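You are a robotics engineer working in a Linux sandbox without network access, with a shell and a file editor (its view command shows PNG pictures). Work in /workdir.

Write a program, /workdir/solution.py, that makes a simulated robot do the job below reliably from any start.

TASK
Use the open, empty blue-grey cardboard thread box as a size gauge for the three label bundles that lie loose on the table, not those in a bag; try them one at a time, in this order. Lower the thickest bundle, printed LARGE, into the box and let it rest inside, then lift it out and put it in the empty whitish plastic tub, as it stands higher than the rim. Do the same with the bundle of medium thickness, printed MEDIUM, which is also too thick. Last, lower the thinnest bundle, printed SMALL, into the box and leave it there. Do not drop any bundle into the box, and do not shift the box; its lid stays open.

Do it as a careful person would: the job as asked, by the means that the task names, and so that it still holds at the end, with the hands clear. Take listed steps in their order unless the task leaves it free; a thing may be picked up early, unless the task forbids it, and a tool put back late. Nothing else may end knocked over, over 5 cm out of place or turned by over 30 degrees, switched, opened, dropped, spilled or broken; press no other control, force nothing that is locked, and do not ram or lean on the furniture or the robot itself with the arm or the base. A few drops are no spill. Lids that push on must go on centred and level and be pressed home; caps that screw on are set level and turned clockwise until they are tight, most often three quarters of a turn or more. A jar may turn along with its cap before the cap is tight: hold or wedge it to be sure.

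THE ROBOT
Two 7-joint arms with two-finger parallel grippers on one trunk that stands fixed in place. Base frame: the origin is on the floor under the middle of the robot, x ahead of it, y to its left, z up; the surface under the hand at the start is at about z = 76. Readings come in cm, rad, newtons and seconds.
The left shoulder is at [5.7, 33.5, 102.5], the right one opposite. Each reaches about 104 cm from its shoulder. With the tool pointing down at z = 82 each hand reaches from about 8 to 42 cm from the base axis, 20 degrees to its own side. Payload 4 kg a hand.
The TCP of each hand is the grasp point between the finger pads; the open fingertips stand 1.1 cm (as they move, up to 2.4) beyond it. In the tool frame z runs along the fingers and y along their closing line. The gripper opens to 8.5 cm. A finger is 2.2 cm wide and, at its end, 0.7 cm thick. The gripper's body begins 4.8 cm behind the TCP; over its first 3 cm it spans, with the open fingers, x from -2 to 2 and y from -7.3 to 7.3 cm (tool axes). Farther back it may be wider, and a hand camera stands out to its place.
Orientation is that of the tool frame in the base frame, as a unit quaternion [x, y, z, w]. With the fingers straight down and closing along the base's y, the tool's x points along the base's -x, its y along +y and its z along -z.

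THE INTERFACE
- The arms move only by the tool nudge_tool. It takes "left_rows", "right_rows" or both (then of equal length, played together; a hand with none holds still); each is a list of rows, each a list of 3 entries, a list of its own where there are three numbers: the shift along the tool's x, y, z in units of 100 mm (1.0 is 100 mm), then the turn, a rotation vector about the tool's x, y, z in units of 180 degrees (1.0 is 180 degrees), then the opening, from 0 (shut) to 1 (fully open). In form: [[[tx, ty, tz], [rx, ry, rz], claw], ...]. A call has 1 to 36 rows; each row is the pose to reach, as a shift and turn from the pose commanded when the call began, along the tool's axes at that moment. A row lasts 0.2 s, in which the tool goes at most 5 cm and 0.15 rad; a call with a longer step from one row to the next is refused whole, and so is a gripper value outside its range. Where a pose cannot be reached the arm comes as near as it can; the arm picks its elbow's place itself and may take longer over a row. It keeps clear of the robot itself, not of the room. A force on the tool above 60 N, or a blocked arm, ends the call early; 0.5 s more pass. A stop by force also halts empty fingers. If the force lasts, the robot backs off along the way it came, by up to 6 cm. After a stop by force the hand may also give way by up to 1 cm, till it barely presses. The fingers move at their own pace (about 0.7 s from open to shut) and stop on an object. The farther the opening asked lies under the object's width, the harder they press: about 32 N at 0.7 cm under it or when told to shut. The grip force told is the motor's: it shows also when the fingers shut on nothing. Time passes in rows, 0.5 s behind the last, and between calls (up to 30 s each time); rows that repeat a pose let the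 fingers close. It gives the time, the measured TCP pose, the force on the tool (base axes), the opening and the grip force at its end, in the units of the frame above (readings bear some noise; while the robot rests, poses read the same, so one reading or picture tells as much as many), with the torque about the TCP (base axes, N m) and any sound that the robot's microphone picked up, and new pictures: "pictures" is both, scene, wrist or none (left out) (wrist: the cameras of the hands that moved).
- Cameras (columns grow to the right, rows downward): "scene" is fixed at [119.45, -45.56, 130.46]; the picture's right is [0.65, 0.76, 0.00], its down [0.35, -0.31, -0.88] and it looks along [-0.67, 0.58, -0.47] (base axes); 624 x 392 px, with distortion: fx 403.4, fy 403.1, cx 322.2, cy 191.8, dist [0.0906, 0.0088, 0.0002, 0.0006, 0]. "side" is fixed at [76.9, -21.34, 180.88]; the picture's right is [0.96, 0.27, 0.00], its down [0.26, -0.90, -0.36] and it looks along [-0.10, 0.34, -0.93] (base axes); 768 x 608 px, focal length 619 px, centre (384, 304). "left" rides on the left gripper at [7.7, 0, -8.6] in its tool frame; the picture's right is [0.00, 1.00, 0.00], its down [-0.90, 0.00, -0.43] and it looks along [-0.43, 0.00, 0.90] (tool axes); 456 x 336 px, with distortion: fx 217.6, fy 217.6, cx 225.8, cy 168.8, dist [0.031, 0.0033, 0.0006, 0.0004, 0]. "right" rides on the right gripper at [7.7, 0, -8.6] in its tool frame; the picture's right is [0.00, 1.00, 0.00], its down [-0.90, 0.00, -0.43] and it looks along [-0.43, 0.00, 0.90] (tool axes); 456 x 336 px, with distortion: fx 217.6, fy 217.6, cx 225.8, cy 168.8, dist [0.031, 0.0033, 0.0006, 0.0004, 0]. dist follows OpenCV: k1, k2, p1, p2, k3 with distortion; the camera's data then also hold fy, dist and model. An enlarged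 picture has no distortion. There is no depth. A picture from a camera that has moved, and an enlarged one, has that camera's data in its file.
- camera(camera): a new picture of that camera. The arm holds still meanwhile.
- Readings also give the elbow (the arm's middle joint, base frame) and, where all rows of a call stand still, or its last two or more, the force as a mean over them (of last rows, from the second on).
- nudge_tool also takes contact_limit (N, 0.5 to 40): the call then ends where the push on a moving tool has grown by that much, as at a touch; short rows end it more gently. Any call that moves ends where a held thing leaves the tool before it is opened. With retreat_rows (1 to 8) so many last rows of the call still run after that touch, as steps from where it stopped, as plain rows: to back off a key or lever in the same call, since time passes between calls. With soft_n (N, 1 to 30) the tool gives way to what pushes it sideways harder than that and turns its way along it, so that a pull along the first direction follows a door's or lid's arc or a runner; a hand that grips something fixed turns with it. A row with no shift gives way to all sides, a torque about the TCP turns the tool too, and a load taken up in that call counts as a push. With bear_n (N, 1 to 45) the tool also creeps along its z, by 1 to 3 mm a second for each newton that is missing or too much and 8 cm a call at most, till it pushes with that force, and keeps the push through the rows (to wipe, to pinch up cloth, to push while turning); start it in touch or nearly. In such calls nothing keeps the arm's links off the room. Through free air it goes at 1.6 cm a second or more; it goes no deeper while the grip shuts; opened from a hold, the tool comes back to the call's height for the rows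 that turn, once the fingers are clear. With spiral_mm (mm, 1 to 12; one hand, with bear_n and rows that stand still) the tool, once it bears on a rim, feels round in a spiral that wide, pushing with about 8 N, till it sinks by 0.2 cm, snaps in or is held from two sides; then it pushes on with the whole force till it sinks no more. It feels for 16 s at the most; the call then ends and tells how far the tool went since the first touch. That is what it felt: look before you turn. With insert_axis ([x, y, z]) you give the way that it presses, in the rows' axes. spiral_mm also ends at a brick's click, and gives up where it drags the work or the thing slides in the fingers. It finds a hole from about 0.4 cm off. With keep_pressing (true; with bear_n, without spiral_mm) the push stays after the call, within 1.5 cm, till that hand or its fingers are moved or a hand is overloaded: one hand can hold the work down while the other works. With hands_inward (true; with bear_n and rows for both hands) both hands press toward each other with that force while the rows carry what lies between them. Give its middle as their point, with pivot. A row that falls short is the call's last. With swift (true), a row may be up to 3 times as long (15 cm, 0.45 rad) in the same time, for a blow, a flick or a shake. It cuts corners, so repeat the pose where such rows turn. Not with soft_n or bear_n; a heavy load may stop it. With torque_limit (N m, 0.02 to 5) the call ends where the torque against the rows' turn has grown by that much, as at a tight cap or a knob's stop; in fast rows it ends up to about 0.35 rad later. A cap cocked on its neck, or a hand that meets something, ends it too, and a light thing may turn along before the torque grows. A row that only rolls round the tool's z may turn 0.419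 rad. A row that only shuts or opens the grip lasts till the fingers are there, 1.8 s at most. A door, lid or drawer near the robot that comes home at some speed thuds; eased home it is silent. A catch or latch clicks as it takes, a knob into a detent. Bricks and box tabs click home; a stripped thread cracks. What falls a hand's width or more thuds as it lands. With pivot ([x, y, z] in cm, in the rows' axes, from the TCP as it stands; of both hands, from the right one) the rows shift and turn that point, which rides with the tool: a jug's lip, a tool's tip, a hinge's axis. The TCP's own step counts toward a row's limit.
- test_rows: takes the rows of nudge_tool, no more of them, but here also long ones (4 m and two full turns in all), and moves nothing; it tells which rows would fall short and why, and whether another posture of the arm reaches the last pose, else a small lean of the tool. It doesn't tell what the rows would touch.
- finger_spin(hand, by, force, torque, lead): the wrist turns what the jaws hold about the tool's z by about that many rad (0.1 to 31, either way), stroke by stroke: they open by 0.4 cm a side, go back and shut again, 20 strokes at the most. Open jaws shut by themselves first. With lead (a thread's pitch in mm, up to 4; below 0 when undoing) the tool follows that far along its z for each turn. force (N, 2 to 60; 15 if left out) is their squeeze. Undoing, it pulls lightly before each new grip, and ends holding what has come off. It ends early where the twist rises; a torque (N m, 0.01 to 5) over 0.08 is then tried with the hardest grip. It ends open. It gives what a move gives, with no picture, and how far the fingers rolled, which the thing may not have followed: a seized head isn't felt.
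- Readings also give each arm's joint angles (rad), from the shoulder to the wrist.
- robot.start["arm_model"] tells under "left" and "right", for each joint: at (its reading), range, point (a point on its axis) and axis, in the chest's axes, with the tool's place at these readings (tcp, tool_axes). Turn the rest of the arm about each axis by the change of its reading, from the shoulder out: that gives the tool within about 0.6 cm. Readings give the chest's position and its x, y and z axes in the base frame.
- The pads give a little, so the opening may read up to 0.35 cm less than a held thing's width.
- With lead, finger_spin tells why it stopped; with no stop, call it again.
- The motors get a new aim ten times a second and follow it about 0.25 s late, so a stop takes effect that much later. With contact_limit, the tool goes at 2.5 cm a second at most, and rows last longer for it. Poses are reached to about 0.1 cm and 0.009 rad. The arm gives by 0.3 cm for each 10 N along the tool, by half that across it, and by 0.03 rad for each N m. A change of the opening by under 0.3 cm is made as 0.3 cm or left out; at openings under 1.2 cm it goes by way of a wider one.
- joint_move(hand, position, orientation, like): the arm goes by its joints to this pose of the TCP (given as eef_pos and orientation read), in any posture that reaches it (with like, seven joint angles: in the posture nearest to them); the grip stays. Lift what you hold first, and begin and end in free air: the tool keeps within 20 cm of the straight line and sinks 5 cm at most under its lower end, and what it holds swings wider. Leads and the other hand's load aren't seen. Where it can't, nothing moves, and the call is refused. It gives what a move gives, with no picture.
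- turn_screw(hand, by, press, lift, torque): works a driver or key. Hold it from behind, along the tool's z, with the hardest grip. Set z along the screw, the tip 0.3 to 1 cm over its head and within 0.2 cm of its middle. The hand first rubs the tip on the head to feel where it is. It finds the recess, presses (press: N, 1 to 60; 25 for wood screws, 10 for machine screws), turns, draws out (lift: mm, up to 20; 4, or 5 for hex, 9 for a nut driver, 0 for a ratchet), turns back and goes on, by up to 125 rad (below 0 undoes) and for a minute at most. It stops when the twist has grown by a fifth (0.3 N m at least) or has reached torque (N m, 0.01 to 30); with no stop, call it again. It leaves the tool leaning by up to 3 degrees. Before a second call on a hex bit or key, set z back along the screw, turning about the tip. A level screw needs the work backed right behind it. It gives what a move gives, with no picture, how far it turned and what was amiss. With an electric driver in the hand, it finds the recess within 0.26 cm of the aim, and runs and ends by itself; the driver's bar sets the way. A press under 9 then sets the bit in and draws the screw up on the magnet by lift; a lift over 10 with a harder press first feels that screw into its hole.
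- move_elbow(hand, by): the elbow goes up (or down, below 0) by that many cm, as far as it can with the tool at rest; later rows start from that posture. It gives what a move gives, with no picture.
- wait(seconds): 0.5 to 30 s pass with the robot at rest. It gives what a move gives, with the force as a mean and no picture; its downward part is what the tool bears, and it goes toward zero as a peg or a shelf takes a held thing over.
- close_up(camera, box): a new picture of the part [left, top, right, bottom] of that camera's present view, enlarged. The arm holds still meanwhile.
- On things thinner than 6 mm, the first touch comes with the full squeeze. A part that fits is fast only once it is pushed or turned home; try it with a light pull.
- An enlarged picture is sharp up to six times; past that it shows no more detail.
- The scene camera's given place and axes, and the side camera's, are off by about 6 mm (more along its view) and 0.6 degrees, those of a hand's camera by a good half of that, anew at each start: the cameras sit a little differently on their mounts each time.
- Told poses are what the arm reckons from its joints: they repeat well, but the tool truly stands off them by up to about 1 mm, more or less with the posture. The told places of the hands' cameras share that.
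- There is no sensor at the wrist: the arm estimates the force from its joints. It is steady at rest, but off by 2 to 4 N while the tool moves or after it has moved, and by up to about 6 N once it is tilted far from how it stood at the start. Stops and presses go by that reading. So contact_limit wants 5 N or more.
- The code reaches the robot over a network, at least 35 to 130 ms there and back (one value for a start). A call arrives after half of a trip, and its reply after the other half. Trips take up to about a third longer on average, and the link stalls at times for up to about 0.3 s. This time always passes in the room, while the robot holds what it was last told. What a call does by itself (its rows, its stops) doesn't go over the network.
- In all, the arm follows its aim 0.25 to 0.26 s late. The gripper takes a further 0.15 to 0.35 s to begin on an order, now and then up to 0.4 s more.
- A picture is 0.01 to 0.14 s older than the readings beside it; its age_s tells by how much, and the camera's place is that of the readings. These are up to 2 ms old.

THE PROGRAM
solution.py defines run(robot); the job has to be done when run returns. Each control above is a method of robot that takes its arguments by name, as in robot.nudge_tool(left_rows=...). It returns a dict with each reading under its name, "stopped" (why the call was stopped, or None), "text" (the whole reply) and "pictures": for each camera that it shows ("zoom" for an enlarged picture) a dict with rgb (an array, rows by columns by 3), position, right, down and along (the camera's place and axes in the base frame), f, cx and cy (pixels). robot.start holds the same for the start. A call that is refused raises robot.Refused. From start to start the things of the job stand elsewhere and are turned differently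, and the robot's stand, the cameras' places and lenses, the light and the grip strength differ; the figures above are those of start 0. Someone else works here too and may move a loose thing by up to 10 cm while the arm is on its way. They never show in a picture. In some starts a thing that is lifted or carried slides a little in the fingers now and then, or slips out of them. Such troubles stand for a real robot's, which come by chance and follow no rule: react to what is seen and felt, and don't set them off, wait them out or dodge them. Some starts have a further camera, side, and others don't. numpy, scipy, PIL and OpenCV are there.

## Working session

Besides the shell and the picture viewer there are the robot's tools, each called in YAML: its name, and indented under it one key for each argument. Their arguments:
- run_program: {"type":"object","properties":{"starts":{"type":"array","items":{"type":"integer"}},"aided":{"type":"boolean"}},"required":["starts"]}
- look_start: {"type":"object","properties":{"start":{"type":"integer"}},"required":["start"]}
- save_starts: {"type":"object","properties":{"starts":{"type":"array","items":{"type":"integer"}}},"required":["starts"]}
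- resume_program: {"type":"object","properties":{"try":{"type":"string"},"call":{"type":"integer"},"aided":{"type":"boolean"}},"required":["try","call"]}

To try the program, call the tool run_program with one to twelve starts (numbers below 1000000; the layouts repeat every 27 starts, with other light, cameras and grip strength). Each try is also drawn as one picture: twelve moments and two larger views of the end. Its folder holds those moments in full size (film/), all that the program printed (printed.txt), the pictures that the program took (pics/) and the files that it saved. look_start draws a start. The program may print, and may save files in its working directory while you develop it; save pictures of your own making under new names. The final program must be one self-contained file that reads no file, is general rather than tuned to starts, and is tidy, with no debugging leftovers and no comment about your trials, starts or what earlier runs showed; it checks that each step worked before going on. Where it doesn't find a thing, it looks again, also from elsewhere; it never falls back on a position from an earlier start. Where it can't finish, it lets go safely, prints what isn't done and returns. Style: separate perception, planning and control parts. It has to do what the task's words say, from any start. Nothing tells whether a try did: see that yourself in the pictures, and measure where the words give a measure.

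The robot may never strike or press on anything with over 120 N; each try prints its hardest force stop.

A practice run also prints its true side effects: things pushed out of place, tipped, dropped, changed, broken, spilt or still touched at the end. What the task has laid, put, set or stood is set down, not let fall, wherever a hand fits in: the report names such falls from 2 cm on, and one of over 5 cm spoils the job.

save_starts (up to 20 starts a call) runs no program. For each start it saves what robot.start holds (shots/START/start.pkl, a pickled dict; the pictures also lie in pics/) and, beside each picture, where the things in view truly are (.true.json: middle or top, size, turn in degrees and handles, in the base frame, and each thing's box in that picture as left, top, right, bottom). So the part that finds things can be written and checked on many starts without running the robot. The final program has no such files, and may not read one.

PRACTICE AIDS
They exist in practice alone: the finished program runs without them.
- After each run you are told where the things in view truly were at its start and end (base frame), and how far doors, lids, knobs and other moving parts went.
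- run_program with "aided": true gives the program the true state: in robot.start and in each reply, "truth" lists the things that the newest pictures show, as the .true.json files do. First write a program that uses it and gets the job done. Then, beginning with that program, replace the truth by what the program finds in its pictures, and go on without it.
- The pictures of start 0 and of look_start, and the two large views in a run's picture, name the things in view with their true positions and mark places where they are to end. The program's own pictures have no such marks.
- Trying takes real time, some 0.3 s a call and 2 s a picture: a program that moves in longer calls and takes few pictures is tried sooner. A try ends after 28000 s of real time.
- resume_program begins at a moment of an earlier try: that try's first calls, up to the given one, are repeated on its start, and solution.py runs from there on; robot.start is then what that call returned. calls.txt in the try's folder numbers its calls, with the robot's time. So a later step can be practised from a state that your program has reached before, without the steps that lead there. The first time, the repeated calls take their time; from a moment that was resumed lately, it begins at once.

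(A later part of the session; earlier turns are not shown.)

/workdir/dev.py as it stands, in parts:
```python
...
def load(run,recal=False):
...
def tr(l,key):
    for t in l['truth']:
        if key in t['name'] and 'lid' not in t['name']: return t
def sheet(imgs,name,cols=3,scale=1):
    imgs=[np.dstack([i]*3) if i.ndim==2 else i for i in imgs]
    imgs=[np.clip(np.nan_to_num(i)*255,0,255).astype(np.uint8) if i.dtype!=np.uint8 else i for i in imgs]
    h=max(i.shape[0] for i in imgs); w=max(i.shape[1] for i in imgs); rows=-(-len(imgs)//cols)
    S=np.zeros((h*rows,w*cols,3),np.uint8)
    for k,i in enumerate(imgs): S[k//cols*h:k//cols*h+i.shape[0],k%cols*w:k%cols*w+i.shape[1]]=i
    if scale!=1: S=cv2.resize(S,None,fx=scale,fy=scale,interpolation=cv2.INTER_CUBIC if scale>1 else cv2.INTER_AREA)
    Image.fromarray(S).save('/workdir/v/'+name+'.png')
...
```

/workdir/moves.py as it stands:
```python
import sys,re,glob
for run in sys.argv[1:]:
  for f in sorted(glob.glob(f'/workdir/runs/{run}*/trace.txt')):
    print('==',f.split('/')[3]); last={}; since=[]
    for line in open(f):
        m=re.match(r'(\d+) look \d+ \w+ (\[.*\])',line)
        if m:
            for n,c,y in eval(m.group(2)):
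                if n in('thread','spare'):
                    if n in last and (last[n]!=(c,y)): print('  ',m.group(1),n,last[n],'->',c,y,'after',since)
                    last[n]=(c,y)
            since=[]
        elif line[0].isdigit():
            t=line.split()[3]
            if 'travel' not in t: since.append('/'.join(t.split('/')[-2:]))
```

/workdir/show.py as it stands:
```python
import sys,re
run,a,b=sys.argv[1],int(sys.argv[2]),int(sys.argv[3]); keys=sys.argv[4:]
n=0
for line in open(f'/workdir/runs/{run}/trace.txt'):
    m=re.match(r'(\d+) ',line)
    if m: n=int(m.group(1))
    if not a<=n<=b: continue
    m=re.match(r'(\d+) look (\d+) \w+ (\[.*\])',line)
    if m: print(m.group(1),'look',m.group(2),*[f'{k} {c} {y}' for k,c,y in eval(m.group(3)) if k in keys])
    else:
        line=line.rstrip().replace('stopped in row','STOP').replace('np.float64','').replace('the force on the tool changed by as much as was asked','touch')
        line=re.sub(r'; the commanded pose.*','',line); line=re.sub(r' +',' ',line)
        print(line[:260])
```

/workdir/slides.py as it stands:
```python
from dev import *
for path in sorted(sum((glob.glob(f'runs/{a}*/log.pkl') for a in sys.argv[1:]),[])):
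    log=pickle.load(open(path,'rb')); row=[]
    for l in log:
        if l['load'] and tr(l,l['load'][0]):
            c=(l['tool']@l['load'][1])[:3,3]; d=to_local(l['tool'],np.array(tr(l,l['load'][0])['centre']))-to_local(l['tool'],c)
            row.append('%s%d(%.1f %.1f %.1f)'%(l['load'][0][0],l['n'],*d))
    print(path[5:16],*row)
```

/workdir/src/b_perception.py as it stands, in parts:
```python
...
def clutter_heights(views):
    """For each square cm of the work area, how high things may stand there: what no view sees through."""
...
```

```bash
cd /workdir
grep -n "PLAN" runs/014_start9/trace.txt | cut -c1-250; python3 show.py 014_start9 140 225 MEDIUM | cut -c1-200
```

```text
30:PLAN LARGE plan_to_box [34.1  -6.   77.57] yaw -147 True True ('right', 'cost 0.84', np.float64(3.5), 'lean 7 7', array([ 76.3, -19.8,  84.8])) box [ 76.48 -19.75  83.63] tub [73.09  6.57 87.8 ] 0.3s
58:PLAN LARGE plan_to_tub [ 76.38 -19.75  83.17] yaw 107 True True ('right', 'cost 1.66', np.float64(3.5), 'lean 8 15', array([74.3,  7.3, 82.5])) box [ 76.48 -19.75  83.63] tub [73.09  6.57 87.8 ] 0.3s
82:PLAN MEDIUM plan_to_box [47.5  22.4  77.12] yaw 91 True True ('right', 'cost 1.76', np.float64(3.5), 'lean 8 8', array([ 76.3, -19.8,  84.5])) box [ 76.48 -19.75  83.63] tub [73.    6.52 87.73] 1.1s
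98:PLAN MEDIUM plan_to_box [47.5  22.25 77.16] yaw 91 True True ('right', 'cost 1.72', np.float64(3.5), 'lean 8 8', array([ 76.3, -19.8,  84.5])) box [ 76.48 -19.75  83.63] tub [73.    6.52 87.73] 1.1s
109:PLAN MEDIUM plan_to_box [42.75 26.1  77.19] yaw -96 True True ('right', 'cost 3.25', np.float64(3.5), 'lean 8 8', array([ 76.3, -19.8,  84.5])) box [ 76.48 -19.75  83.63] tub [73.    6.52 87.73] 4.8s
118:PLAN MEDIUM plan_to_box [42.75 26.1  77.19] yaw -96 True True ('right', 'cost 3.25', np.float64(3.5), 'lean 8 8', array([ 76.3, -19.8,  84.5])) box [ 76.48 -19.75  83.63] tub [73.    6.52 87.73] 4.5s
135:PLAN MEDIUM plan_to_box [42.65 26.1  77.17] yaw -96 True True ('right', 'cost 3.29', np.float64(3.5), 'lean 8 8', array([ 76.3, -19.8,  84.5])) box [ 76.48 -19.75  83.63] tub [73.    6.52 87.73] 4.6s
152:PLAN MEDIUM plan_to_box [42.75 26.1  77.19] yaw -96 True True ('right', 'cost 3.25', np.float64(3.5), 'lean 8 8', array([ 76.3, -19.8,  84.5])) box [ 76.48 -19.75  83.63] tub [73.    6.52 87.73] 4.3s
169:PLAN MEDIUM plan_to_box [42.75 26.1  77.17] yaw -96 True True ('right', 'cost 3.25', np.float64(3.5), 'lean 8 8', array([ 76.3, -19.8,  84.5])) box [ 76.48 -19.75  83.63] tub [73.    6.52 87.73] 4.6s
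202:PLAN MEDIUM plan_to_tub [ 76.48 -19.8   82.75] yaw 107 True True ('right', 'cost 0.58', np.float64(3.5), 'lean 15 15', array([73.7,  6.9, 82.9])) box [ 76.48 -19.75  83.63] tub [73.    6.52 87.73] 0.3s
226:PLAN SMALL plan_to_box [50.9  10.2  76.84] yaw -168 True True ('right', 'cost 0.43', np.float64(3.5), 'lean 8 8', array([ 76.3, -19.8,  84.5])) box [ 76.48 -19.75  83.63] tub [72.97  6.54 87.77] 0.1s
140 t236 r pick/travel/move 25 [41.48 23.81 94.37] err 0.06 0.2 gap 5.47 F [0.4, -1.0, -0.1] J [0.9, 1.2, -0.6, 0.3, 0.4, 1.8, 2.0] lb 1.78
141 t242 r pick/travel/feel 28 [42.93 25.98 83.8 ] err 0.09 0.2 gap 5.47 F [0.1, -1.2, 1.1] J [0.9, 1.3, -0.6, 0.3, 0.4, 1.6, 2.0] lb 1.63
143 look 34 MEDIUM [42.8, 26.2, 77.2] -96.0
144 t245 r advance/pick/feel 13 [42.93 26.08 82.56] err 3.72 0.4 gap 5.47 F [-0.7, -2.9, 2.0] J [0.9, 1.3, -0.6, 0.4, 0.4, 1.6, 2.0] lb 1.57 STOP 7 (right hand): touch
145 t246 r recover/set_opening 1 [42.96 26.02 82.48] err 0.10 0.8 gap 6.43 F [-0.2, -3.2, -0.7] J [0.9, 1.3, -0.6, 0.4, 0.4, 1.6, 2.0] lb 1.59
146 t247 r recover/move 3 [42.51 25.36 87.57] err 0.10 0.2 gap 6.48 F [0.9, -1.1, 0.4] J [0.9, 1.2, -0.6, 0.3, 0.4, 1.7, 2.0] lb 1.66
PLAN MEDIUM plan_to_box [42.75 26.1 77.19] yaw -96 True True ('right', 'cost 3.25', (3.5), 'lean 8 8', array([ 76.3, -19.8, 84.5])) box [ 76.48 -19.75 83.63] tub [73. 6.52 87.73] 4.5s
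147 t253 r look_at/travel/move 4 [41.46 23.65 95.07] err 0.02 0.0 gap 6.48 F [0.4, -0.4, -1.0] J [0.9, 1.1, -0.6, 0.3, 0.4, 1.8, 2.0] lb 1.78
148 t259 r look_at/travel/move 24 [45.75 16.55 95.02] err 0.08 0.4 gap 6.48 F [0.8, -0.6, -0.7] J [0.7, 0.6, -0.2, 1.5, 0.1, 0.6, 0.1] lb 0.65
149 t260 r look_at/travel/feel 5 [45.76 16.47 93.18] err 0.05 0.4 gap 6.48 F [0.6, 0.2, 0.0] J [0.7, 0.6, -0.2, 1.5, 0.1, 0.6, 0.1] lb 0.61
151 look 35 MEDIUM [42.8, 26.2, 77.2] -96.0
152 t263 r look_at/travel/move 6 [42.3 25.46 94.61] err 0.13 0.3 gap 6.48 F [1.1, -1.1, -1.6] J [1.0, 1.0, -0.1, 0.6, 0.1, 1.5, -0.0] lb 1.51
154 look 36 MEDIUM [42.8, 26.2, 77.2] -96.0
155 t266 r look_at/travel/move 6 [32.88 24.42 93.26] err 0.13 0.3 gap 6.48 F [0.4, -0.8, 0.4] J [1.1, 0.6, -0.1, 1.5, 0.2, 0.6, -0.3] lb 0.62
157 look 37 MEDIUM [42.8, 26.2, 77.2] -96.0
158 t269 r advance/pick/set_opening 1 [32.87 24.44 93.17] err 0.01 0.0 gap 5.57 F [0.1, -0.9, 0.3] J [1.1, 0.6, -0.1, 1.5, 0.2, 0.6, -0.3] lb 0.62
159 t270 r pick/travel/move 2 [32.84 24.44 94.33] err 0.03 0.0 gap 5.57 F [0.2, 0.2, 0.7] J [1.1, 0.6, -0.1, 1.5, 0.2, 0.7, -0.3] lb 0.65
160 t275 r pick/travel/move 24 [41.42 23.78 94.36] err 0.05 0.4 gap 5.57 F [0.3, -1.2, 0.4] J [0.9, 1.1, -0.6, 0.4, 0.4, 1.8, 1.9] lb 1.75
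161 t282 r pick/travel/feel 28 [42.83 26.08 83.8 ] err 0.02 0.4 gap 5.57 F [-0.1, -0.8, -0.9] J [0.9, 1.3, -0.6, 0.3, 0.4, 1.6, 2.0] lb 1.64
163 look 38 MEDIUM [42.8, 26.2, 77.2] -96.0
164 t284 r advance/pick/feel 13 [42.95 26.12 82.57] err 3.75 0.3 gap 5.57 F [-0.4, -1.5, 1.4] J [0.9, 1.3, -0.6, 0.3, 0.4, 1.6, 2.0] lb 1.60 STOP 6 (right hand): touch
165 t285 r recover/set_opening 1 [42.91 26. 82.48] err 0.16 0.2 gap 6.43 F [-0.2, -4.3, 0.1] J [0.9, 1.3, -0.6, 0.3, 0.4, 1.6, 2.0] lb 1.59
166 t287 r recover/move 3 [42.42 25.43 87.57] err 0.15 0.2 gap 6.48 F [0.2, -0.5, -0.5] J [0.9, 1.2, -0.6, 0.3, 0.4, 1.7, 2.0] lb 1.67
PLAN MEDIUM plan_to_box [42.65 26.1 77.17] yaw -96 True True ('right', 'cost 3.29', (3.5), 'lean 8 8', array([ 76.3, -19.8, 84.5])) box [ 76.48 -19.75 83.63] tub [73. 6.52 87.73] 4.6s
167 t293 r look_at/travel/move 4 [41.33 23.56 95. ] err 0.09 0.2 gap 6.48 F [-0.3, 0.4, 0.3] J [0.9, 1.1, -0.6, 0.3, 0.4, 1.8, 2.0] lb 1.78
168 t298 r look_at/travel/move 24 [45.68 16.55 95.16] err 0.11 0.1 gap 6.48 F [0.0, 0.0, -0.2] J [0.7, 0.6, -0.2, 1.5, 0.1, 0.7, 0.1] lb 0.65
169 t300 r look_at/travel/feel 6 [45.7 16.46 93.06] err 0.09 0.2 gap 6.48 F [0.2, 0.2, 0.5] J [0.7, 0.6, -0.2, 1.5, 0.1, 0.6, 0.1] lb 0.60
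171 look 39 MEDIUM [42.8, 26.2, 77.2] -96.0
172 t303 r look_at/travel/move 6 [42.28 25.57 94.68] err 0.08 0.4 gap 6.48 F [-0.3, 0.1, 0.2] J [1.0, 1.0, -0.1, 0.6, 0.1, 1.5, -0.0] lb 1.51
174 look 40 MEDIUM [42.8, 26.2, 77.2] -96.0
175 t306 r look_at/travel/move 6 [32.68 24.3 93.17] err 0.11 0.5 gap 6.48 F [0.1, -1.4, -0.6] J [1.1, 0.6, -0.1, 1.5, 0.2, 0.6, -0.3] lb 0.61
177 look 41 MEDIUM [42.8, 26.2, 77.2] -96.0
178 t309 r advance/pick/set_opening 1 [32.72 24.32 93.17] err 0.01 0.0 gap 5.57 F [0.3, -1.3, -1.0] J [1.1, 0.6, -0.2, 1.5, 0.2, 0.6, -0.3] lb 0.61
179 t310 r pick/travel/move 2 [32.73 24.31 94.38] err 0.04 0.0 gap 5.57 F [0.2, -1.3, -0.7] J [1.1, 0.6, -0.2, 1.5, 0.2, 0.6, -0.3] lb 0.64
180 t315 r pick/travel/move 24 [41.47 23.81 94.29] err 0.08 0.3 gap 5.57 F [0.0, 0.4, 0.0] J [0.9, 1.2, -0.6, 0.3, 0.5, 1.8, 1.9] lb 1.77
181 t321 r pick/travel/feel 27 [42.95 26.1 83.82] err 0.06 0.2 gap 5.57 F [-0.4, -1.5, 0.4] J [0.9, 1.3, -0.6, 0.3, 0.5, 1.6, 2.0] lb 1.63
183 look 42 MEDIUM [42.8, 26.2, 77.2] -96.0
184 t324 r advance/pick/feel 13 [42.97 26.13 82.52] err 3.68 0.2 gap 5.57 F [0.2, -1.7, 1.3] J [0.9, 1.3, -0.6, 0.4, 0.5, 1.6, 2.0] lb 1.59 STOP 6 (right hand): touch
185 t325 r recover/set_opening 1 [42.86 26.01 82.47] err 0.17 0.1 gap 6.43 F [0.1, -2.9, 0.1] J [0.9, 1.3, -0.6, 0.4, 0.5, 1.6, 2.0] lb 1.58
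186 t327 r recover/move 3 [42.58 25.53 87.53] err 0.11 0.1 gap 6.48 F [-0.5, -0.8, 1.9] J [0.9, 1.2, -0.6, 0.3, 0.4, 1.7, 2.0] lb 1.68
PLAN MEDIUM plan_to_box [42.75 26.1 77.19] yaw -96 True True ('right', 'cost 3.25', (3.5), 'lean 8 8', array([ 76.3, -19.8, 84.5])) box [ 76.48 -19.75 83.63] tub [73. 6.52 87.73] 4.3s
187 t332 r look_at/travel/move 4 [41.43 23.65 95. ] err 0.04 0.1 gap 6.48 F [-0.4, -0.9, -0.7] J [0.9, 1.1, -0.6, 0.3, 0.4, 1.8, 2.0] lb 1.77
188 t338 r look_at/travel/move 24 [45.72 16.52 95.1 ] err 0.08 0.3 gap 6.48 F [0.3, 0.4, 0.4] J [0.7, 0.6, -0.2, 1.5, 0.1, 0.7, 0.1] lb 0.66
189 t339 r look_at/travel/feel 5 [45.71 16.5 93.04] err 0.11 0.4 gap 6.48 F [0.5, -0.1, -0.7] J [0.7, 0.6, -0.2, 1.5, 0.1, 0.6, 0.1] lb 0.60
191 look 43 MEDIUM [42.8, 26.2, 77.2] -96.0
192 t342 r look_at/travel/move 6 [42.34 25.44 94.73] err 0.07 0.5 gap 6.48 F [-0.4, -1.0, 1.4] J [1.0, 1.0, -0.1, 0.6, 0.1, 1.5, -0.0] lb 1.51
194 look 44 MEDIUM [42.8, 26.2, 77.2] -96.0
195 t345 r look_at/travel/move 6 [32.8 24.42 93.19] err 0.06 0.3 gap 6.48 F [1.3, 1.0, 0.8] J [1.1, 0.6, -0.1, 1.5, 0.2, 0.6, -0.3] lb 0.61
197 look 45 MEDIUM [42.8, 26.2, 77.2] -96.0
198 t348 r advance/pick/set_opening 1 [32.81 24.42 93.2 ] err 0.01 0.0 gap 5.47 F [1.5, 1.1, 0.9] J [1.1, 0.6, -0.1, 1.5, 0.2, 0.6, -0.3] lb 0.61
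199 t349 r pick/travel/move 2 [32.85 24.47 94.33] err 0.06 0.1 gap 5.47 F [0.4, -0.6, -0.7] J [1.1, 0.6, -0.1, 1.5, 0.2, 0.6, -0.3] lb 0.64
200 t354 r pick/travel/move 24 [41.52 23.74 94.34] err 0.03 0.5 gap 5.47 F [0.0, -0.7, 0.7] J [0.9, 1.1, -0.6, 0.4, 0.4, 1.7, 2.0] lb 1.73
201 t361 r pick/travel/feel 28 [42.89 25.96 83.75] err 0.12 0.3 gap 5.47 F [-0.6, 0.1, 0.1] J [0.9, 1.3, -0.6, 0.3, 0.4, 1.6, 2.0] lb 1.63
203 look 46 MEDIUM [42.8, 26.2, 77.2] -96.0
204 t364 r advance/pick/feel 13 [43. 25.89 81.4 ] err 2.59 0.4 gap 5.45 F [1.2, -2.8, -1.2] J [0.9, 1.3, -0.5, 0.4, 0.4, 1.6, 2.0] lb 1.57 STOP 8 (right hand): touch
205 t365 r recover/set_opening 1 [42.87 25.94 81.43] err 0.14 0.2 gap 6.41 F [1.0, -2.9, -0.1] J [0.9, 1.3, -0.5, 0.4, 0.4, 1.6, 2.0] lb 1.58
206 t366 r recover/move 3 [42.58 25.43 86.52] err 0.10 0.3 gap 6.43 F [0.1, -0.4, -0.2] J [0.9, 1.3, -0.5, 0.3, 0.4, 1.7, 2.0] lb 1.66
PLAN MEDIUM plan_to_box [42.75 26.1 77.17] yaw -96 True True ('right', 'cost 3.25', (3.5), 'lean 8 8', array([ 76.3, -19.8, 84.5])) box [ 76.48 -19.75 83.63] tub [73. 6.52 87.73] 4.6s
207 t373 r look_at/travel/move 4 [41.58 23.76 94.04] err 0.04 0.0 gap 6.43 F [0.6, -0.4, 0.4] J [0.9, 1.1, -0.5, 0.3, 0.4, 1.8, 2.0] lb 1.77
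208 t378 r look_at/travel/move 24 [45.71 16.48 93.92] err 0.10 0.4 gap 6.43 F [1.9, -0.1, 0.0] J [0.7, 0.6, -0.2, 1.5, 0.1, 0.6, 0.1] lb 0.63
209 t379 r look_at/travel/feel 3 [45.69 16.51 93.21] err 0.10 0.3 gap 6.43 F [0.3, -0.7, 0.9] J [0.8, 0.6, -0.2, 1.5, 0.1, 0.6, 0.1] lb 0.61
211 look 47 MEDIUM [42.8, 26.2, 77.2] -96.0
212 t382 r look_at/travel/move 6 [42.42 25.53 94.59] err 0.11 0.1 gap 6.43 F [-0.6, -0.9, 0.4] J [1.0, 1.0, -0.1, 0.6, 0.1, 1.5, -0.0] lb 1.52
214 look 48 MEDIUM [42.8, 26.2, 77.2] -96.0
215 t385 r look_at/travel/move 6 [32.8 24.34 93.11] err 0.07 0.5 gap 6.43 F [0.7, -0.5, -0.2] J [1.1, 0.6, -0.1, 1.5, 0.2, 0.6, -0.3] lb 0.61
217 look 49 MEDIUM [42.8, 26.2, 77.2] -96.0
218 t388 r advance/pick/set_opening 1 [32.81 24.29 93.14] err 0.05 0.3 gap 5.52 F [0.4, -0.6, -0.6] J [1.1, 0.6, -0.1, 1.5, 0.2, 0.6, -0.3] lb 0.60
219 t389 r pick/travel/move 2 [32.8 24.32 94.37] err 0.04 0.2 gap 5.52 F [0.5, -0.6, -0.9] J [1.1, 0.6, -0.1, 1.5, 0.2, 0.6, -0.3] lb 0.64
220 t394 r pick/travel/move 24 [41.55 23.78 94.21] err 0.14 0.5 gap 5.52 F [-0.4, -1.1, -0.6] J [0.9, 1.1, -0.6, 0.3, 0.4, 1.8, 1.9] lb 1.75
221 t400 r pick/travel/feel 27 [42.94 25.96 83.87] err 0.10 0.4 gap 5.52 F [-0.8, 0.8, 1.9] J [0.9, 1.3, -0.6, 0.3, 0.4, 1.6, 2.0] lb 1.64
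223 look 50 MEDIUM [42.8, 26.2, 77.2] -96.0
224 t405 r advance/pick/feel 13 [42.97 26.04 79.21] err 0.37 0.4 gap 5.52 F [0.5, 0.5, 1.7] J [0.9, 1.3, -0.6, 0.4, 0.4, 1.5, 2.0] lb 1.50 STOP 13 (right hand): touch
225 t406 r advance/pick/move 2 [42.94 26.06 79.58] err 0.05 0.0 gap 5.52 F [-0.6, 0.1, -0.1] J [0.9, 1.3, -0.6, 0.4, 0.4, 1.5, 2.0] lb 1.51
```

View /workdir/runs/014_start9/film.png

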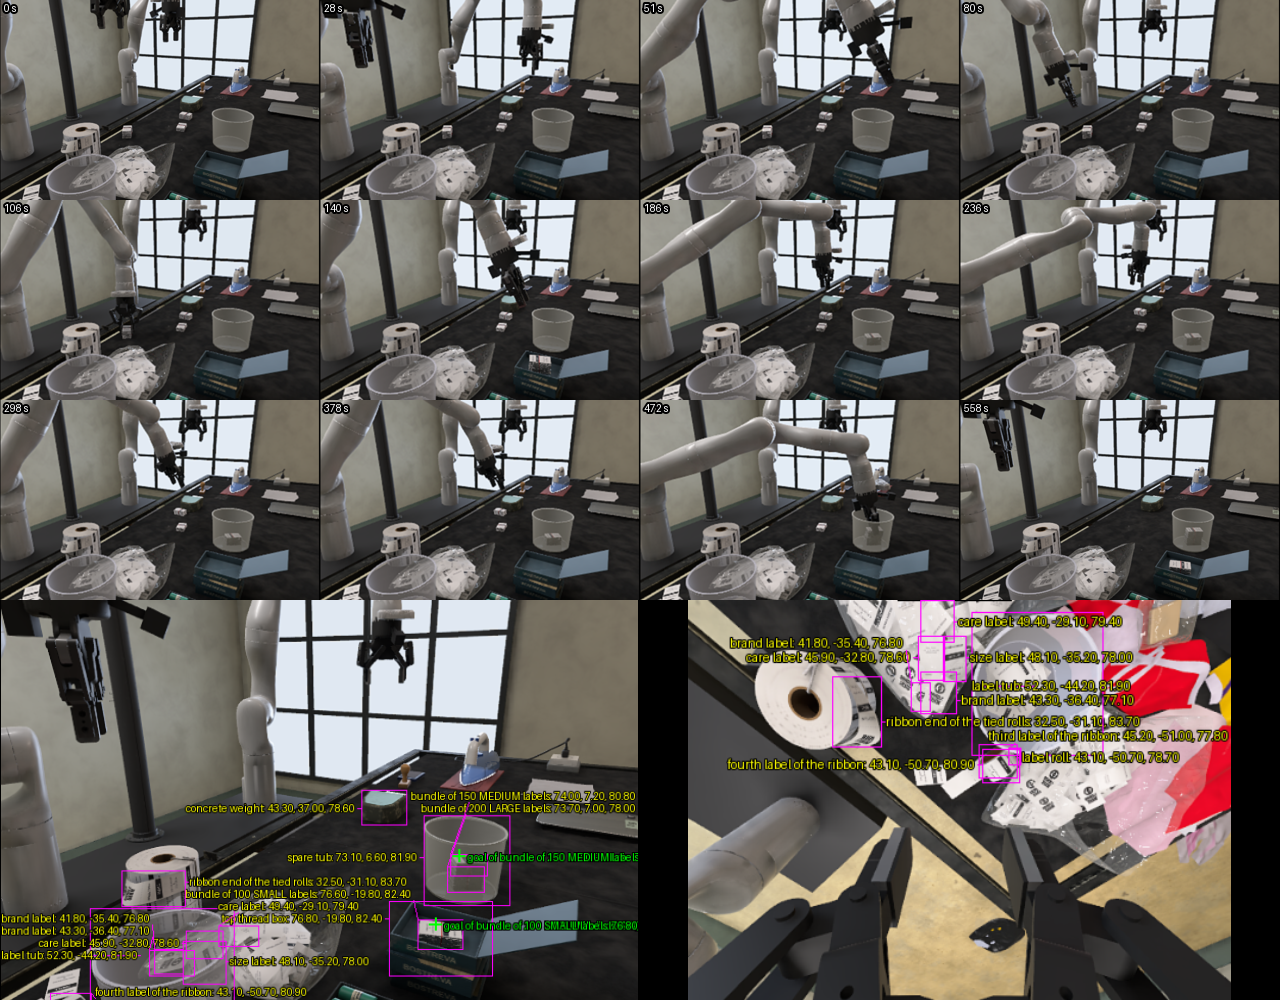

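```bash
cd /workdir && cat > a_tmp.py <<'E'
from dev import *
L=load('014_start9')
print([(l['n'],l['tag'][-2:]) for l in L[24:36]])
sheet([L[i]['pic']['rgb'] for i in (31,32,33,34)],'a',cols=2)
V=[l['view'] for l in L[:10]]
table,h=clutter_heights(V)
print(table[10,68],table[24,90]); 
print(h[10:26,66:90].astype(int))
print([t for t in pickle.load(open('shots/9/start.pkl','rb')).keys()])
E
python3 a_tmp.py; grep -h -A12 concrete shots/9/pics/*side*.true.json shots/9/pics/*scene*.true.json | head -40
```

```text
[(24, ['has_landed_in_tub', 'look_at']), (25, ['has_landed_in_tub', 'look_at']), (26, ['has_landed_in_tub', 'look_at']), (27, ['locate_bundle', 'look_at']), (28, ['locate_bundle', 'look_at']), (29, ['locate_bundle', 'look_at']), (30, ['advance', 'pick']), (31, ['locate_bundle', 'look_at']), (32, ['locate_bundle', 'look_at']), (33, ['locate_bundle', 'look_at']), (34, ['advance', 'pick']), (35, ['locate_bundle', 'look_at'])]
[36. 23. 76.] [50. 45. 76.]
[[ 0  0  0  0  0  0  0  0  0  0 13 13 13 13 13 13 13 13 13 13 13 13 13 13]
 [ 0  0  0  0  0  0  0  0  0 10 13 13 13 13 13 13 13 13 13 13 13 13 13 13]
 [ 0  0  0  0  0  0  0  0 11 12 12 13 13 13 13 13 13 13 13 13 13 13 13 13]
 [ 0  0  0  0  0 13 13 13 12 13 13 13 13 13 13 13 13 13 13 13 13 13 13 13]
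 [ 0  0  0  0 13 13 13 13 13 13 13 13 13 13 13 13 13 13 13 13 13 13 13 13]
 [ 0  0  0  0 13 13 13 13 13 13 13 13 13 13 13 13 13 13 13 13 13 13 13 13]
 [ 0  0  0  0  0  0  0  0  0  6  7  7 13 13 13 13 13 13 13 13 13 13 13 13]
 [ 0  0  0  0  0  0  0  0  0  8  8  9 10 13 13 13 13 13 13 13 13 13 13 13]
 [ 0  0  0  0  0  0  0  0  0  9 10 10 11 13 13 13 13 13 13 13 13 13 13 13]
 [ 3  3  3  3  0  0  0  0 10 11 11 12 12 12 13 13 13 13 13 13 13 13 13 13]
 [ 4  4  3  3  0  0  0  0 11 12 13 13 13 13 13 13 12 13 13 13 13 13 13 13]
 [ 4  4  3  3  0  0  0  0 11 12 13 13 13 13 13 13 12 10  9  8  7 13 13 13]
 [ 4  4  3  3  0  0  0  0 11 11 10 10 10 10  9 10 10  9  9  8  7  5  0  0]
 [ 4  4  3  3  0  0  0  0  0  0  7  7  6  0  0  0  0  0  0  0  0  0  0  0]
 [ 4  4  3  3  0  0  0  0  0  0  0  0  0  0  0  0  0  0  0  0  0  0  0 13]
 [ 0  0  0  0  0  0  0  0  0  0  0  0  0  0  0  0  0  0  0  0  0  0  0 13]]
['stopped', 'text', 'time_s', 'left_eef_pos', 'left_orientation', 'left_wrist_force', 'left_moment', 'left_finger_gap', 'left_finger_force', 'left_joint angles', 'left_elbow', 'right_eef_pos', 'right_orientation', 'right_wrist_force', 'right_moment', 'right_finger_gap', 'right_finger_force', 'right_joint angles', 'right_elbow', 'chest position', 'chest axes', 'pictures', 'arm_model']
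{"time_s": 0.0, "things": [{"name": "bundle of 200 LARGE labels", "centre": [34.1, -6.0, 77.6], "size": [3.5, 5.6, 3.2], "yaw": 31.0, "tilt": 0, "foot_top_z": [76.0, 79.2], "box": [191, 271, 228, 317]}, {"name": "top thread box", "centre": [76.6, -19.8, 82.4], "size": [9.5, 11.0, 2.4], "yaw": -89.0, "tilt": 0, "foot_top_z": [81.2, 83.6], "box": [416, 448, 520, 547]}, {"name": "spare tub", "centre": [73.1, 6.6, 81.9], "size": [14.2, 14.0, 11.8], "yaw": -46.0, "tilt": 0, "foot_top_z": [76.0, 87.8], "box": [455, 238, 571, 351]}, {"name": "bundle of 150 MEDIUM labels", "centre": [47.6, 22.4, 77.2], "size": [3.5, 5.6, 2.4], "yaw": -90.0, "tilt": 0, "foot_top_z": [76.0, 78.4], "box": [347, 122, 391, 161]}, {"name": "bundle of 100 SMALL labels", "centre": [51.1, 10.2, 76.8], "size": [3.5, 5.6, 1.6], "yaw": 12.0, "tilt": 0, "foot_top_z": [76.0, 77.6], "box": [348, 207, 378, 249]}, {"name": "ribbon end of the tied rolls", "centre": [32.5, -31.1, 83.7], "corners": [[34.7, -33.8, 82.7], [37.2, -27.5, 85.0], [26.7, -28.9, 84.2], [30.3, -33.7, 82.0]], "top_z": 86.2, "own_corners": [[37.2, -27.5, 82.7], [27.2, -29.4, 80.8], [26.7, -28.9, 84.2], [37.2, -27.5, 86.2]], "lies_open": 0.53, "box": [95, 450, 164, 494]}, {"name": "tied label rolls", "centre": [31.7, -26.3, 81.6], "size": [11.0, 11.2, 11.3], "yaw": -90.0, "tilt": 0, "foot_top_z": [76.0, 87.3], "box": [75, 384, 185, 473]}, {"name": "concrete weight", "centre": [43.2, 36.1, 78.6], "size": [13.2, 11.6, 5.2], "yaw": -90.0, "tilt": 0, "foot_top_z": [76.0, 81.2], "box": [341, 0, 423, 96]}, {"name": "care label", "centre": [45.6, -19.6, 78.1], "corners": [[48.5, -18.2, 78.6], [45.7, -16.3, 77.8], [42.7, -21.1, 77.5], [45.5, -22.9, 78.4]], "top_z": 78.6, "own_corners": [[42.7, -21.1, 77.5], [45.5, -22.9, 78.4], [48.5, -18.2, 78.6], [45.7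, -16.3, 77.8]], "lies_open": 1.0, "box": [232, 392, 275, 425]}, {"name": "size label", "centre": [46.8, -18.9, 78.2], "corners": [[49.7, -20.3, 79.0], [49.3, -16.8, 78.7], [43.9, -17.5, 77.3], [44.3, -21.0, 77.8]], "top_z": 79.0, "own_corners": [[43.9, -17.5, 77.3], [44.3, -21.0, 77.8], [49.7, -20.3, 79.0], [49.3, -16.8, 78.7]], "lies_open": 1.0, "box": [250, 396, 283, 429]}, {"name": "care label", "centre": [44.9, -20.5, 77.9], "corners": [[47.9, -21.2, 79.0], [44.2, -17.3, 77.5], [41.9, -19.8, 76.8], [45.6, -23.7, 78.4]], "top_z": 79.0, "own_corners": [[44.2, -17.3, 77.5], [41.9, -19.8, 76.8], [45.6, -23.7, 78.4], [47.9, -21.2, 79.0]], "lies_open": 1.0, "box": [228, 396, 262, 435]}, {"name": "care label", "centre": [47.2, -18.4, 78.0], "corners": [[50.2, -17.2, 78.5], [47.5, -15.1, 77.8], [44.1, -19.5, 77.6], [46.8, -21.6, 78.3]], "top_z": 78.5, "own_corners": [[50.2, -17.2, 78.5], [47.5, -15.1, 77.8], [44.1, -19.5, 77.6], [46.8, -21.6, 78.3]], "lies_open": 1.0, "box": [260, 388, 289, 426]}, {"name": "size label", "centre": [44.4, -22.3, 78.1], "corners": [[47.3, -23.5, 79.0], [46.8, -20.1, 78.6], [41.5, -21.0, 77.1], [42.0, -24.5, 77.6]], "top_z": 79.0, "own_corners": [[41.5, -21.0, 77.1], [42.0, -24.5, 77.6], [47.3, -23.5, 79.0], [46.8, -20.1, 78.6]], "lies_open": 1.0, "box": [215, 413, 258, 446]}, {"name": "care label", "centre": [44.6, -18.7, 77.4], "corners": [[47.6, -17.6, 78.1], [45.1, -15.4, 77.3], [41.5, -19.8, 76.7], [44.1, -22.0, 77.5]], "top_z": 78.1, "own_corners": [[47.6, -17.6, 78.1], [45.1, -15.4, 77.3], [41.5, -19.8, 76.7], [44.1, -22.0, 77.5]], "lies_open": 1.0, "box": [226, 384, 265, 413]}, {"name": "size label", "centre": [44.8, -23.8, 78.3], "corners": [[46.8, -26.1, 79.4], [46.2, -20.7, 78.3], [42.8, -21.4, 77.2], [43.5, -26.8, 78.6]], "top_z": 79.4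, "own_corners": [[46.2, -20.7, 78.3], [42.8, -21.4, 77.2], [43.5, -26.8, 78.6], [46.8, -26.1, 79.4]], "lies_open": 1.0, "box": [218, 440, 246, 462]}, {"name": "care label", "centre": [46.5, -16.9, 76.9], "corners": [[49.7, -17.2, 76.8], [45.2, -13.9, 76.1], [43.2, -16.6, 77.0], [47.7, -19.8, 78.0]], "top_z": 78.0, "own_corners": [[47.7, -19.8, 78.0], [49.7, -17.2, 76.8], [45.2, -13.9, 76.1], [43.2, -16.6, 77.0]], "lies_open": 1.0, "box": [244, 374, 275, 394]}]}
--
{"time_s": 0.0, "things": [{"name": "bundle of 200 LARGE labels", "centre": [34.1, -6.0, 77.6], "size": [3.5, 5.6, 3.2], "yaw": 31.0, "tilt": 0, "foot_top_z": [76.0, 79.2], "box": [238, 246, 259, 272]}, {"name": "top thread box", "centre": [76.6, -19.8, 82.4], "size": [9.5, 11.0, 2.4], "yaw": -89.0, "tilt": 0, "foot_top_z": [81.2, 83.6], "box": [379, 295, 480, 368]}, {"name": "spare tub", "centre": [73.1, 6.6, 81.9], "size": [14.2, 14.0, 11.8], "yaw": -46.0, "tilt": 0, "foot_top_z": [76.0, 87.8], "box": [414, 211, 498, 299]}, {"name": "bundle of 150 MEDIUM labels", "centre": [47.6, 22.4, 77.2], "size": [3.5, 5.6, 2.4], "yaw": -90.0, "tilt": 0, "foot_top_z": [76.0, 78.4], "box": [350, 219, 376, 236]}, {"name": "bundle of 100 SMALL labels", "centre": [51.1, 10.2, 76.8], "size": [3.5, 5.6, 1.6], "yaw": 12.0, "tilt": 0, "foot_top_z": [76.0, 77.6], "box": [344, 241, 365, 259]}, {"name": "ribbon end of the tied rolls", "centre": [32.5, -31.1, 83.7], "corners": [[34.7, -33.8, 82.7], [37.2, -27.5, 85.0], [26.7, -28.9, 84.2], [30.3, -33.7, 82.0]], "top_z": 86.2, "own_corners": [[37.2, -27.5, 82.7], [27.2, -29.4, 80.8], [26.7, -28.9, 84.2], [37.2, -27.5, 86.2]], "lies_open": 0.53, "box": [118, 265, 180, 300]}, {"name": "tied label rolls", "centre": [31.7, -26.3, 81.6], "size": [11.0, 11.2, 11.3], "yaw": -90.0, "tilt": 0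, "foot_top_z": [76.0, 87.3], "box": [121, 240, 197, 327]}, {"name": "concrete weight", "centre": [43.2, 36.1, 78.6], "size": [13.2, 11.6, 5.2], "yaw": -90.0, "tilt": 0, "foot_top_z": [76.0, 81.2], "box": [351, 187, 396, 221]}, {"name": "care label", "centre": [45.6, -19.6, 78.1], "corners": [[48.5, -18.2, 78.6], [45.7, -16.3, 77.8], [42.7, -21.1, 77.5], [45.5, -22.9, 78.4]], "top_z": 78.6, "own_corners": [[42.7, -21.1, 77.5], [45.5, -22.9, 78.4], [48.5, -18.2, 78.6], [45.7, -16.3, 77.8]], "lies_open": 1.0, "box": [240, 292, 271, 302]}, {"name": "size label", "centre": [46.8, -18.9, 78.2], "corners": [[49.7, -20.3, 79.0], [49.3, -16.8, 78.7], [43.9, -17.5, 77.3], [44.3, -21.0, 77.8]], "top_z": 79.0, "own_corners": [[43.9, -17.5, 77.3], [44.3, -21.0, 77.8], [49.7, -20.3, 79.0], [49.3, -16.8, 78.7]], "lies_open": 1.0, "box": [256, 294, 279, 303]}, {"name": "care label", "centre": [44.9, -20.5, 77.9], "corners": [[47.9, -21.2, 79.0], [44.2, -17.3, 77.5], [41.9, -19.8, 76.8], [45.6, -23.7, 78.4]], "top_z": 79.0, "own_corners": [[44.2, -17.3, 77.5], [41.9, -19.8, 76.8], [45.6, -23.7, 78.4], [47.9, -21.2, 79.0]], "lies_open": 1.0}, {"name": "care label", "centre": [47.2, -18.4, 78.0], "corners": [[50.2, -17.2, 78.5], [47.5, -15.1, 77.8], [44.1, -19.5, 77.6], [46.8, -21.6, 78.3]], "top_z": 78.5, "own_corners": [[50.2, -17.2, 78.5], [47.5, -15.1, 77.8], [44.1, -19.5, 77.6], [46.8, -21.6, 78.3]], "lies_open": 1.0, "box": [251, 291, 281, 305]}, {"name": "size label", "centre": [44.4, -22.3, 78.1], "corners": [[47.3, -23.5, 79.0], [46.8, -20.1, 78.6], [41.5, -21.0, 77.1], [42.0, -24.5, 77.6]], "top_z": 79.0, "own_corners": [[41.5, -21.0, 77.1], [42.0, -24.5, 77.6], [47.3, -23.5, 79.0], [46.8, -20.1, 78.6]], "lies_open": 1.0, "box": [220, 300, 255, 310]}, {"name": "care label", "centre":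 [44.6, -18.7, 77.4], "corners": [[47.6, -17.6, 78.1], [45.1, -15.4, 77.3], [41.5, -19.8, 76.7], [44.1, -22.0, 77.5]], "top_z": 78.1, "own_corners": [[47.6, -17.6, 78.1], [45.1, -15.4, 77.3], [41.5, -19.8, 76.7], [44.1, -22.0, 77.5]], "lies_open": 1.0}, {"name": "size label", "centre": [44.8, -23.8, 78.3], "corners": [[46.8, -26.1, 79.4], [46.2, -20.7, 78.3], [42.8, -21.4, 77.2], [43.5, -26.8, 78.6]], "top_z": 79.4, "own_corners": [[46.2, -20.7, 78.3], [42.8, -21.4, 77.2], [43.5, -26.8, 78.6], [46.8, -26.1, 79.4]], "lies_open": 1.0}, {"name": "care label", "centre": [46.5, -16.9, 76.9], "corners": [[49.7, -17.2, 76.8], [45.2, -13.9, 76.1], [43.2, -16.6, 77.0], [47.7, -19.8, 78.0]], "top_z": 78.0, "own_corners": [[47.7, -19.8, 78.0], [49.7, -17.2, 76.8], [45.2, -13.9, 76.1], [43.2, -16.6, 77.0]], "lies_open": 1.0}]}
```

View /workdir/v/a.png

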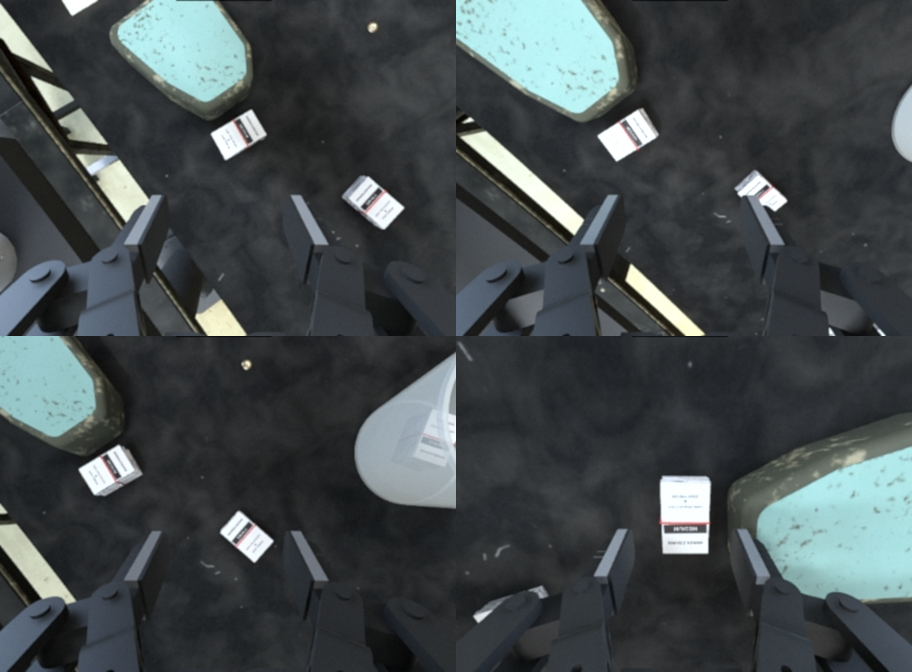

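```bash
cd /workdir && cat > a_tmp.py <<'E'
from dev import *
for path in sorted(glob.glob('runs/01[014]*/log.pkl')+glob.glob('runs/009*/log.pkl')):
    log=pickle.load(open(path,'rb')); last={}
    for l in log:
        for key in ('LARGE','MEDIUM','SMALL','spare'):
            t=tr(l,key)
            if not t: continue
            c=np.array(t['centre'])
            if key in last:
                p,lp=last[key]
                d=np.linalg.norm(c-p)
                if 2<d<12 and abs(c[2]-p[2])<0.2 and not l['load']:
                    print(path[5:16],key,'%.1f'%d,'looks',lp['n'],lp['tag'][-1],l['n'],l['tag'][-1],'dist before',np.round(lp['tool'][:3,3]-p,0),'after',np.round(l['tool'][:3,3]-p,0),'calls',lp['call'],l['call'])
                elif key=='spare' and d>1: print(path[5:16],key,'%.1f'%d,'looks',lp['n'],lp['tag'][-1],l['n'],l['tag'][-1],np.round(lp['tool'][:3,3]-p,0),np.round(l['tool'][:3,3]-p,0))
            last[key]=(c,l)
E
python3 a_tmp.py; python3 slides.py 014; python3 moves.py 014 | cut -c1-200 | head -60
```

```text
009_start0/ LARGE 6.3 looks 13 look_at 14 pick dist before [-10.   3.  16.] after [-0.  0.  6.] calls 30 34
009_start0/ LARGE 3.3 looks 14 pick 15 look_at dist before [-2.  6.  6.] after [-11.   9.  16.] calls 34 38
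009_start2/ LARGE 6.8 looks 43 look_at 44 pick dist before [  0. -10.  16.] after [-1. -1.  6.] calls 148 151
010_start12 spare 5.7 looks 13 look_at 14 look_at dist before [11. 10. 11.] after [1. 6. 8.] calls 31 34
010_start12 spare 1.3 looks 16 pick 17 look_at [10. -2.  3.] [-13.   4.  12.]
010_start3/ LARGE 6.6 looks 15 look_at 16 pick dist before [-9.  3. 16.] after [-0.  0.  7.] calls 34 38
010_start4/ LARGE 6.6 looks 15 look_at 16 pick dist before [-10.   1.  16.] after [-0. -0.  7.] calls 34 37
010_start4/ LARGE 2.1 looks 16 pick 17 look_at dist before [-5. -5.  7.] after [ -4. -14.  16.] calls 37 41
010_start5/ LARGE 8.9 looks 15 look_at 16 pick dist before [-9.  5. 16.] after [-0.  0.  7.] calls 34 38
011_start10 LARGE 5.4 looks 15 look_at 16 pick dist before [-9.  4. 16.] after [-0.  0.  7.] calls 34 37
011_start11 MEDIUM 7.5 looks 31 look_at 32 pick dist before [-10.   1.  16.] after [-0. -0.  7.] calls 89 92
011_start13 LARGE 6.3 looks 28 pick 29 look_at dist before [ 2. -0.  8.] after [-1. 10. 16.] calls 86 92
011_start14 MEDIUM 9.3 looks 35 look_at 36 pick dist before [-10.  -2.  18.] after [-0. -0.  7.] calls 111 115
011_start17 LARGE 11.6 looks 19 pick 20 look_at dist before [-0.  0.  7.] after [ -7. -20.  16.] calls 45 58
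011_start17 SMALL 6.0 looks 52 pick 53 look_at dist before [ 0. -0.  7.] after [  0. -10.  16.] calls 170 176
014_start14 LARGE 8.2 looks 18 look_at 19 pick dist before [20.  2. 26.] after [-0.  0.  7.] calls 59 64
014_start17 LARGE 11.5 looks 19 pick 20 look_at dist before [-0. -0.  7.] after [ -7. -20.  16.] calls 65 79
014_start17 MEDIUM 9.6 looks 36 look_at 37 pick dist before [-8.  4. 16.] after [1. 1. 7.] calls 150 154
014_start18 LARGE 8.1 looks 16 pick 17 look_at dist before [ 0. -0.  7.] after [ -9. -13.  16.] calls 56 70
014_start9/ MEDIUM 6.1 looks 29 look_at 30 pick dist before [-10.  -1.  16.] after [-0. -0.  7.] calls 116 122
014_start14 L24(-0.1 0.1 -0.1) L33(-0.1 0.0 0.1) L34(-0.1 0.0 0.1) M42(0.2 0.0 -0.1) M47(0.1 0.1 0.0) M48(-0.0 0.1 0.0) S56(0.1 -0.0 -0.2)
014_start15 L20(-0.0 0.0 0.0) L32(-0.0 0.0 -0.1) L33(0.0 0.0 -0.2) M48(0.0 -0.0 -0.1) M60(0.0 0.0 -0.0) M61(-0.0 0.0 -0.0) S69(0.0 -0.1 -0.1)
014_start17 L24(-0.1 0.1 -0.1) L29(-0.1 0.1 0.0) L30(-0.1 0.1 -0.0) M45(-0.2 0.1 -0.1) M50(-0.1 0.0 0.0) M51(-0.1 0.0 0.0) S59(-0.0 0.1 0.0)
014_start18 L24(0.1 -0.1 0.0) L33(-0.1 -0.1 0.0) L34(-0.0 -0.1 0.1) M52(0.0 0.0 -0.0) M61(-0.1 -0.1 0.0) M62(-0.1 -0.1 0.0) S70(-0.0 0.0 -0.0)
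014_start19 L17(0.0 -0.0 0.0) L26(-0.1 0.1 -0.0) L27(-0.0 0.1 -0.0) M38(-0.1 -0.0 0.0) M47(0.1 0.2 -0.1) M48(0.0 0.2 -0.0) S56(-0.1 -0.0 0.0)
014_start20 L20(0.2 -0.0 0.0) L25(0.0 -0.0 0.1) L26(0.0 -0.0 0.1) M34(0.1 -0.1 0.0) M39(0.1 -0.0 0.1) M40(0.1 -0.0 0.2) S48(-0.0 0.0 0.0)
014_start21 L17(-0.0 -0.0 -0.1) L26(-0.0 -0.0 0.0) L27(-0.0 0.0 0.1) M35(-0.1 0.0 0.0) M43(0.1 0.0 0.0) M44(0.1 -0.1 -0.0) S52(0.2 -0.1 -0.1)
014_start22 L17(0.1 -0.1 -0.1) L26(0.1 0.0 0.0) L27(0.0 0.1 0.0) M35(0.1 -0.0 0.0) M44(0.3 0.1 0.0) M45(0.2 0.1 -0.0) S53(0.2 -0.0 -0.1)
014_start23 L20(0.0 -0.0 -0.0) L29(-0.0 -0.1 0.0) L30(-0.1 -0.0 -0.0) M38(-0.0 -0.1 -0.0) M47(-0.1 -0.0 0.1) M48(-0.1 -0.1 0.0) S56(0.1 0.0 0.0)
014_start9/ L17(-0.0 0.0 -0.0) L22(0.1 0.1 -0.1) L23(0.2 0.0 -0.0) M51(-0.0 -0.0 0.8) M56(0.0 0.1 -0.0) M57(0.0 0.1 -0.1) S68(0.1 0.1 -0.0)
== 014_start14
   95 thread ([76.6, -19.8, 82.4], -89.0) -> [76.7, -19.8, 82.4] -89.0 after ['set_down/feel', 'let_go/set_opening', 'let_go/move']
   184 thread ([76.7, -19.8, 82.4], -89.0) -> [76.7, -19.7, 82.4] -89.0 after ['set_down/feel', 'let_go/set_opening', 'let_go/move']
== 014_start15
   79 thread ([76.6, -19.8, 82.4], -89.0) -> [76.7, -19.8, 82.4] -89.0 after ['set_down/feel', 'let_go/set_opening', 'let_go/move']
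   309 thread ([76.7, -19.8, 82.4], -89.0) -> [76.7, -19.8, 82.4] -88.0 after ['set_down/feel', 'let_go/set_opening', 'let_go/move']
== 014_start17
   106 thread ([81.6, -19.8, 82.4], -89.0) -> [81.7, -19.8, 82.4] -89.0 after ['set_down/feel', 'let_go/set_opening', 'let_go/move']
   196 thread ([81.7, -19.8, 82.4], -89.0) -> [81.7, -19.8, 82.4] -88.0 after ['set_down/feel', 'let_go/set_opening', 'let_go/move']
   260 thread ([81.7, -19.8, 82.4], -88.0) -> [81.7, -19.7, 82.4] -89.0 after ['set_down/feel', 'let_go/set_opening', 'let_go/move']
== 014_start18
   104 thread ([76.6, -14.8, 82.4], -89.0) -> [76.7, -14.7, 82.4] -89.0 after ['set_down/feel', 'let_go/set_opening', 'let_go/move']
   326 thread ([76.7, -14.7, 82.4], -89.0) -> [76.8, -14.7, 82.4] -89.0 after ['set_down/feel', 'let_go/set_opening', 'let_go/move']
== 014_start19
   70 thread ([76.6, -14.8, 82.4], -89.0) -> [76.7, -14.7, 82.4] -89.0 after ['set_down/feel', 'let_go/set_opening', 'let_go/move']
== 014_start20
   80 thread ([76.6, -19.8, 82.4], -89.0) -> [76.7, -19.8, 82.4] -89.0 after ['set_down/feel', 'let_go/set_opening', 'let_go/move']
   145 thread ([76.7, -19.8, 82.4], -89.0) -> [76.7, -19.8, 82.4] -88.0 after ['set_down/feel', 'let_go/set_opening', 'let_go/move']
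== 014_start21
   68 thread ([76.6, -14.8, 82.4], -89.0) -> [76.7, -14.8, 82.4] -88.0 after ['set_down/feel', 'let_go/set_opening', 'let_go/move']
   90 thread ([76.7, -14.8, 82.4], -88.0) -> [76.7, -14.8, 82.4] -89.0 after ['pick/feel', 'grip/set_opening', 'pick/move', 'set_down/feel', 'let_go/set_opening', 'let_go/move']
   233 thread ([76.7, -14.8, 82.4], -89.0) -> [76.7, -14.7, 82.4] -89.0 after ['set_down/feel', 'let_go/set_opening', 'let_go/move']
== 014_start22
   71 thread ([81.6, -19.7, 82.4], -89.0) -> [81.7, -19.7, 82.4] -89.0 after ['set_down/feel', 'let_go/set_opening', 'let_go/move']
   243 thread ([81.7, -19.7, 82.4], -89.0) -> [81.8, -19.7, 82.4] -89.0 after ['set_down/feel', 'let_go/set_opening', 'let_go/move']
== 014_start23
   78 thread ([81.6, -19.8, 82.4], -89.0) -> [81.7, -19.8, 82.4] -89.0 after ['set_down/feel', 'let_go/set_opening', 'let_go/move']
   100 thread ([81.7, -19.8, 82.4], -89.0) -> [81.7, -19.7, 82.4] -89.0 after ['pick/feel', 'grip/set_opening', 'pick/move', 'set_down/feel', 'let_go/set_opening', 'let_go/move']
== 014_start9
   71 thread ([76.6, -19.8, 82.4], -89.0) -> [76.7, -19.8, 82.4] -89.0 after ['set_down/feel', 'let_go/set_opening', 'let_go/move']
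   241 thread ([76.7, -19.8, 82.4], -89.0) -> [76.7, -19.8, 82.4] -88.0 after ['set_down/feel', 'set_down/feel', 'let_go/set_opening', 'let_go/move']
   313 thread ([76.7, -19.8, 82.4], -88.0) -> [76.8, -19.8, 82.4] -88.0 after ['set_down/feel', 'let_go/set_opening', 'let_go/move']
```

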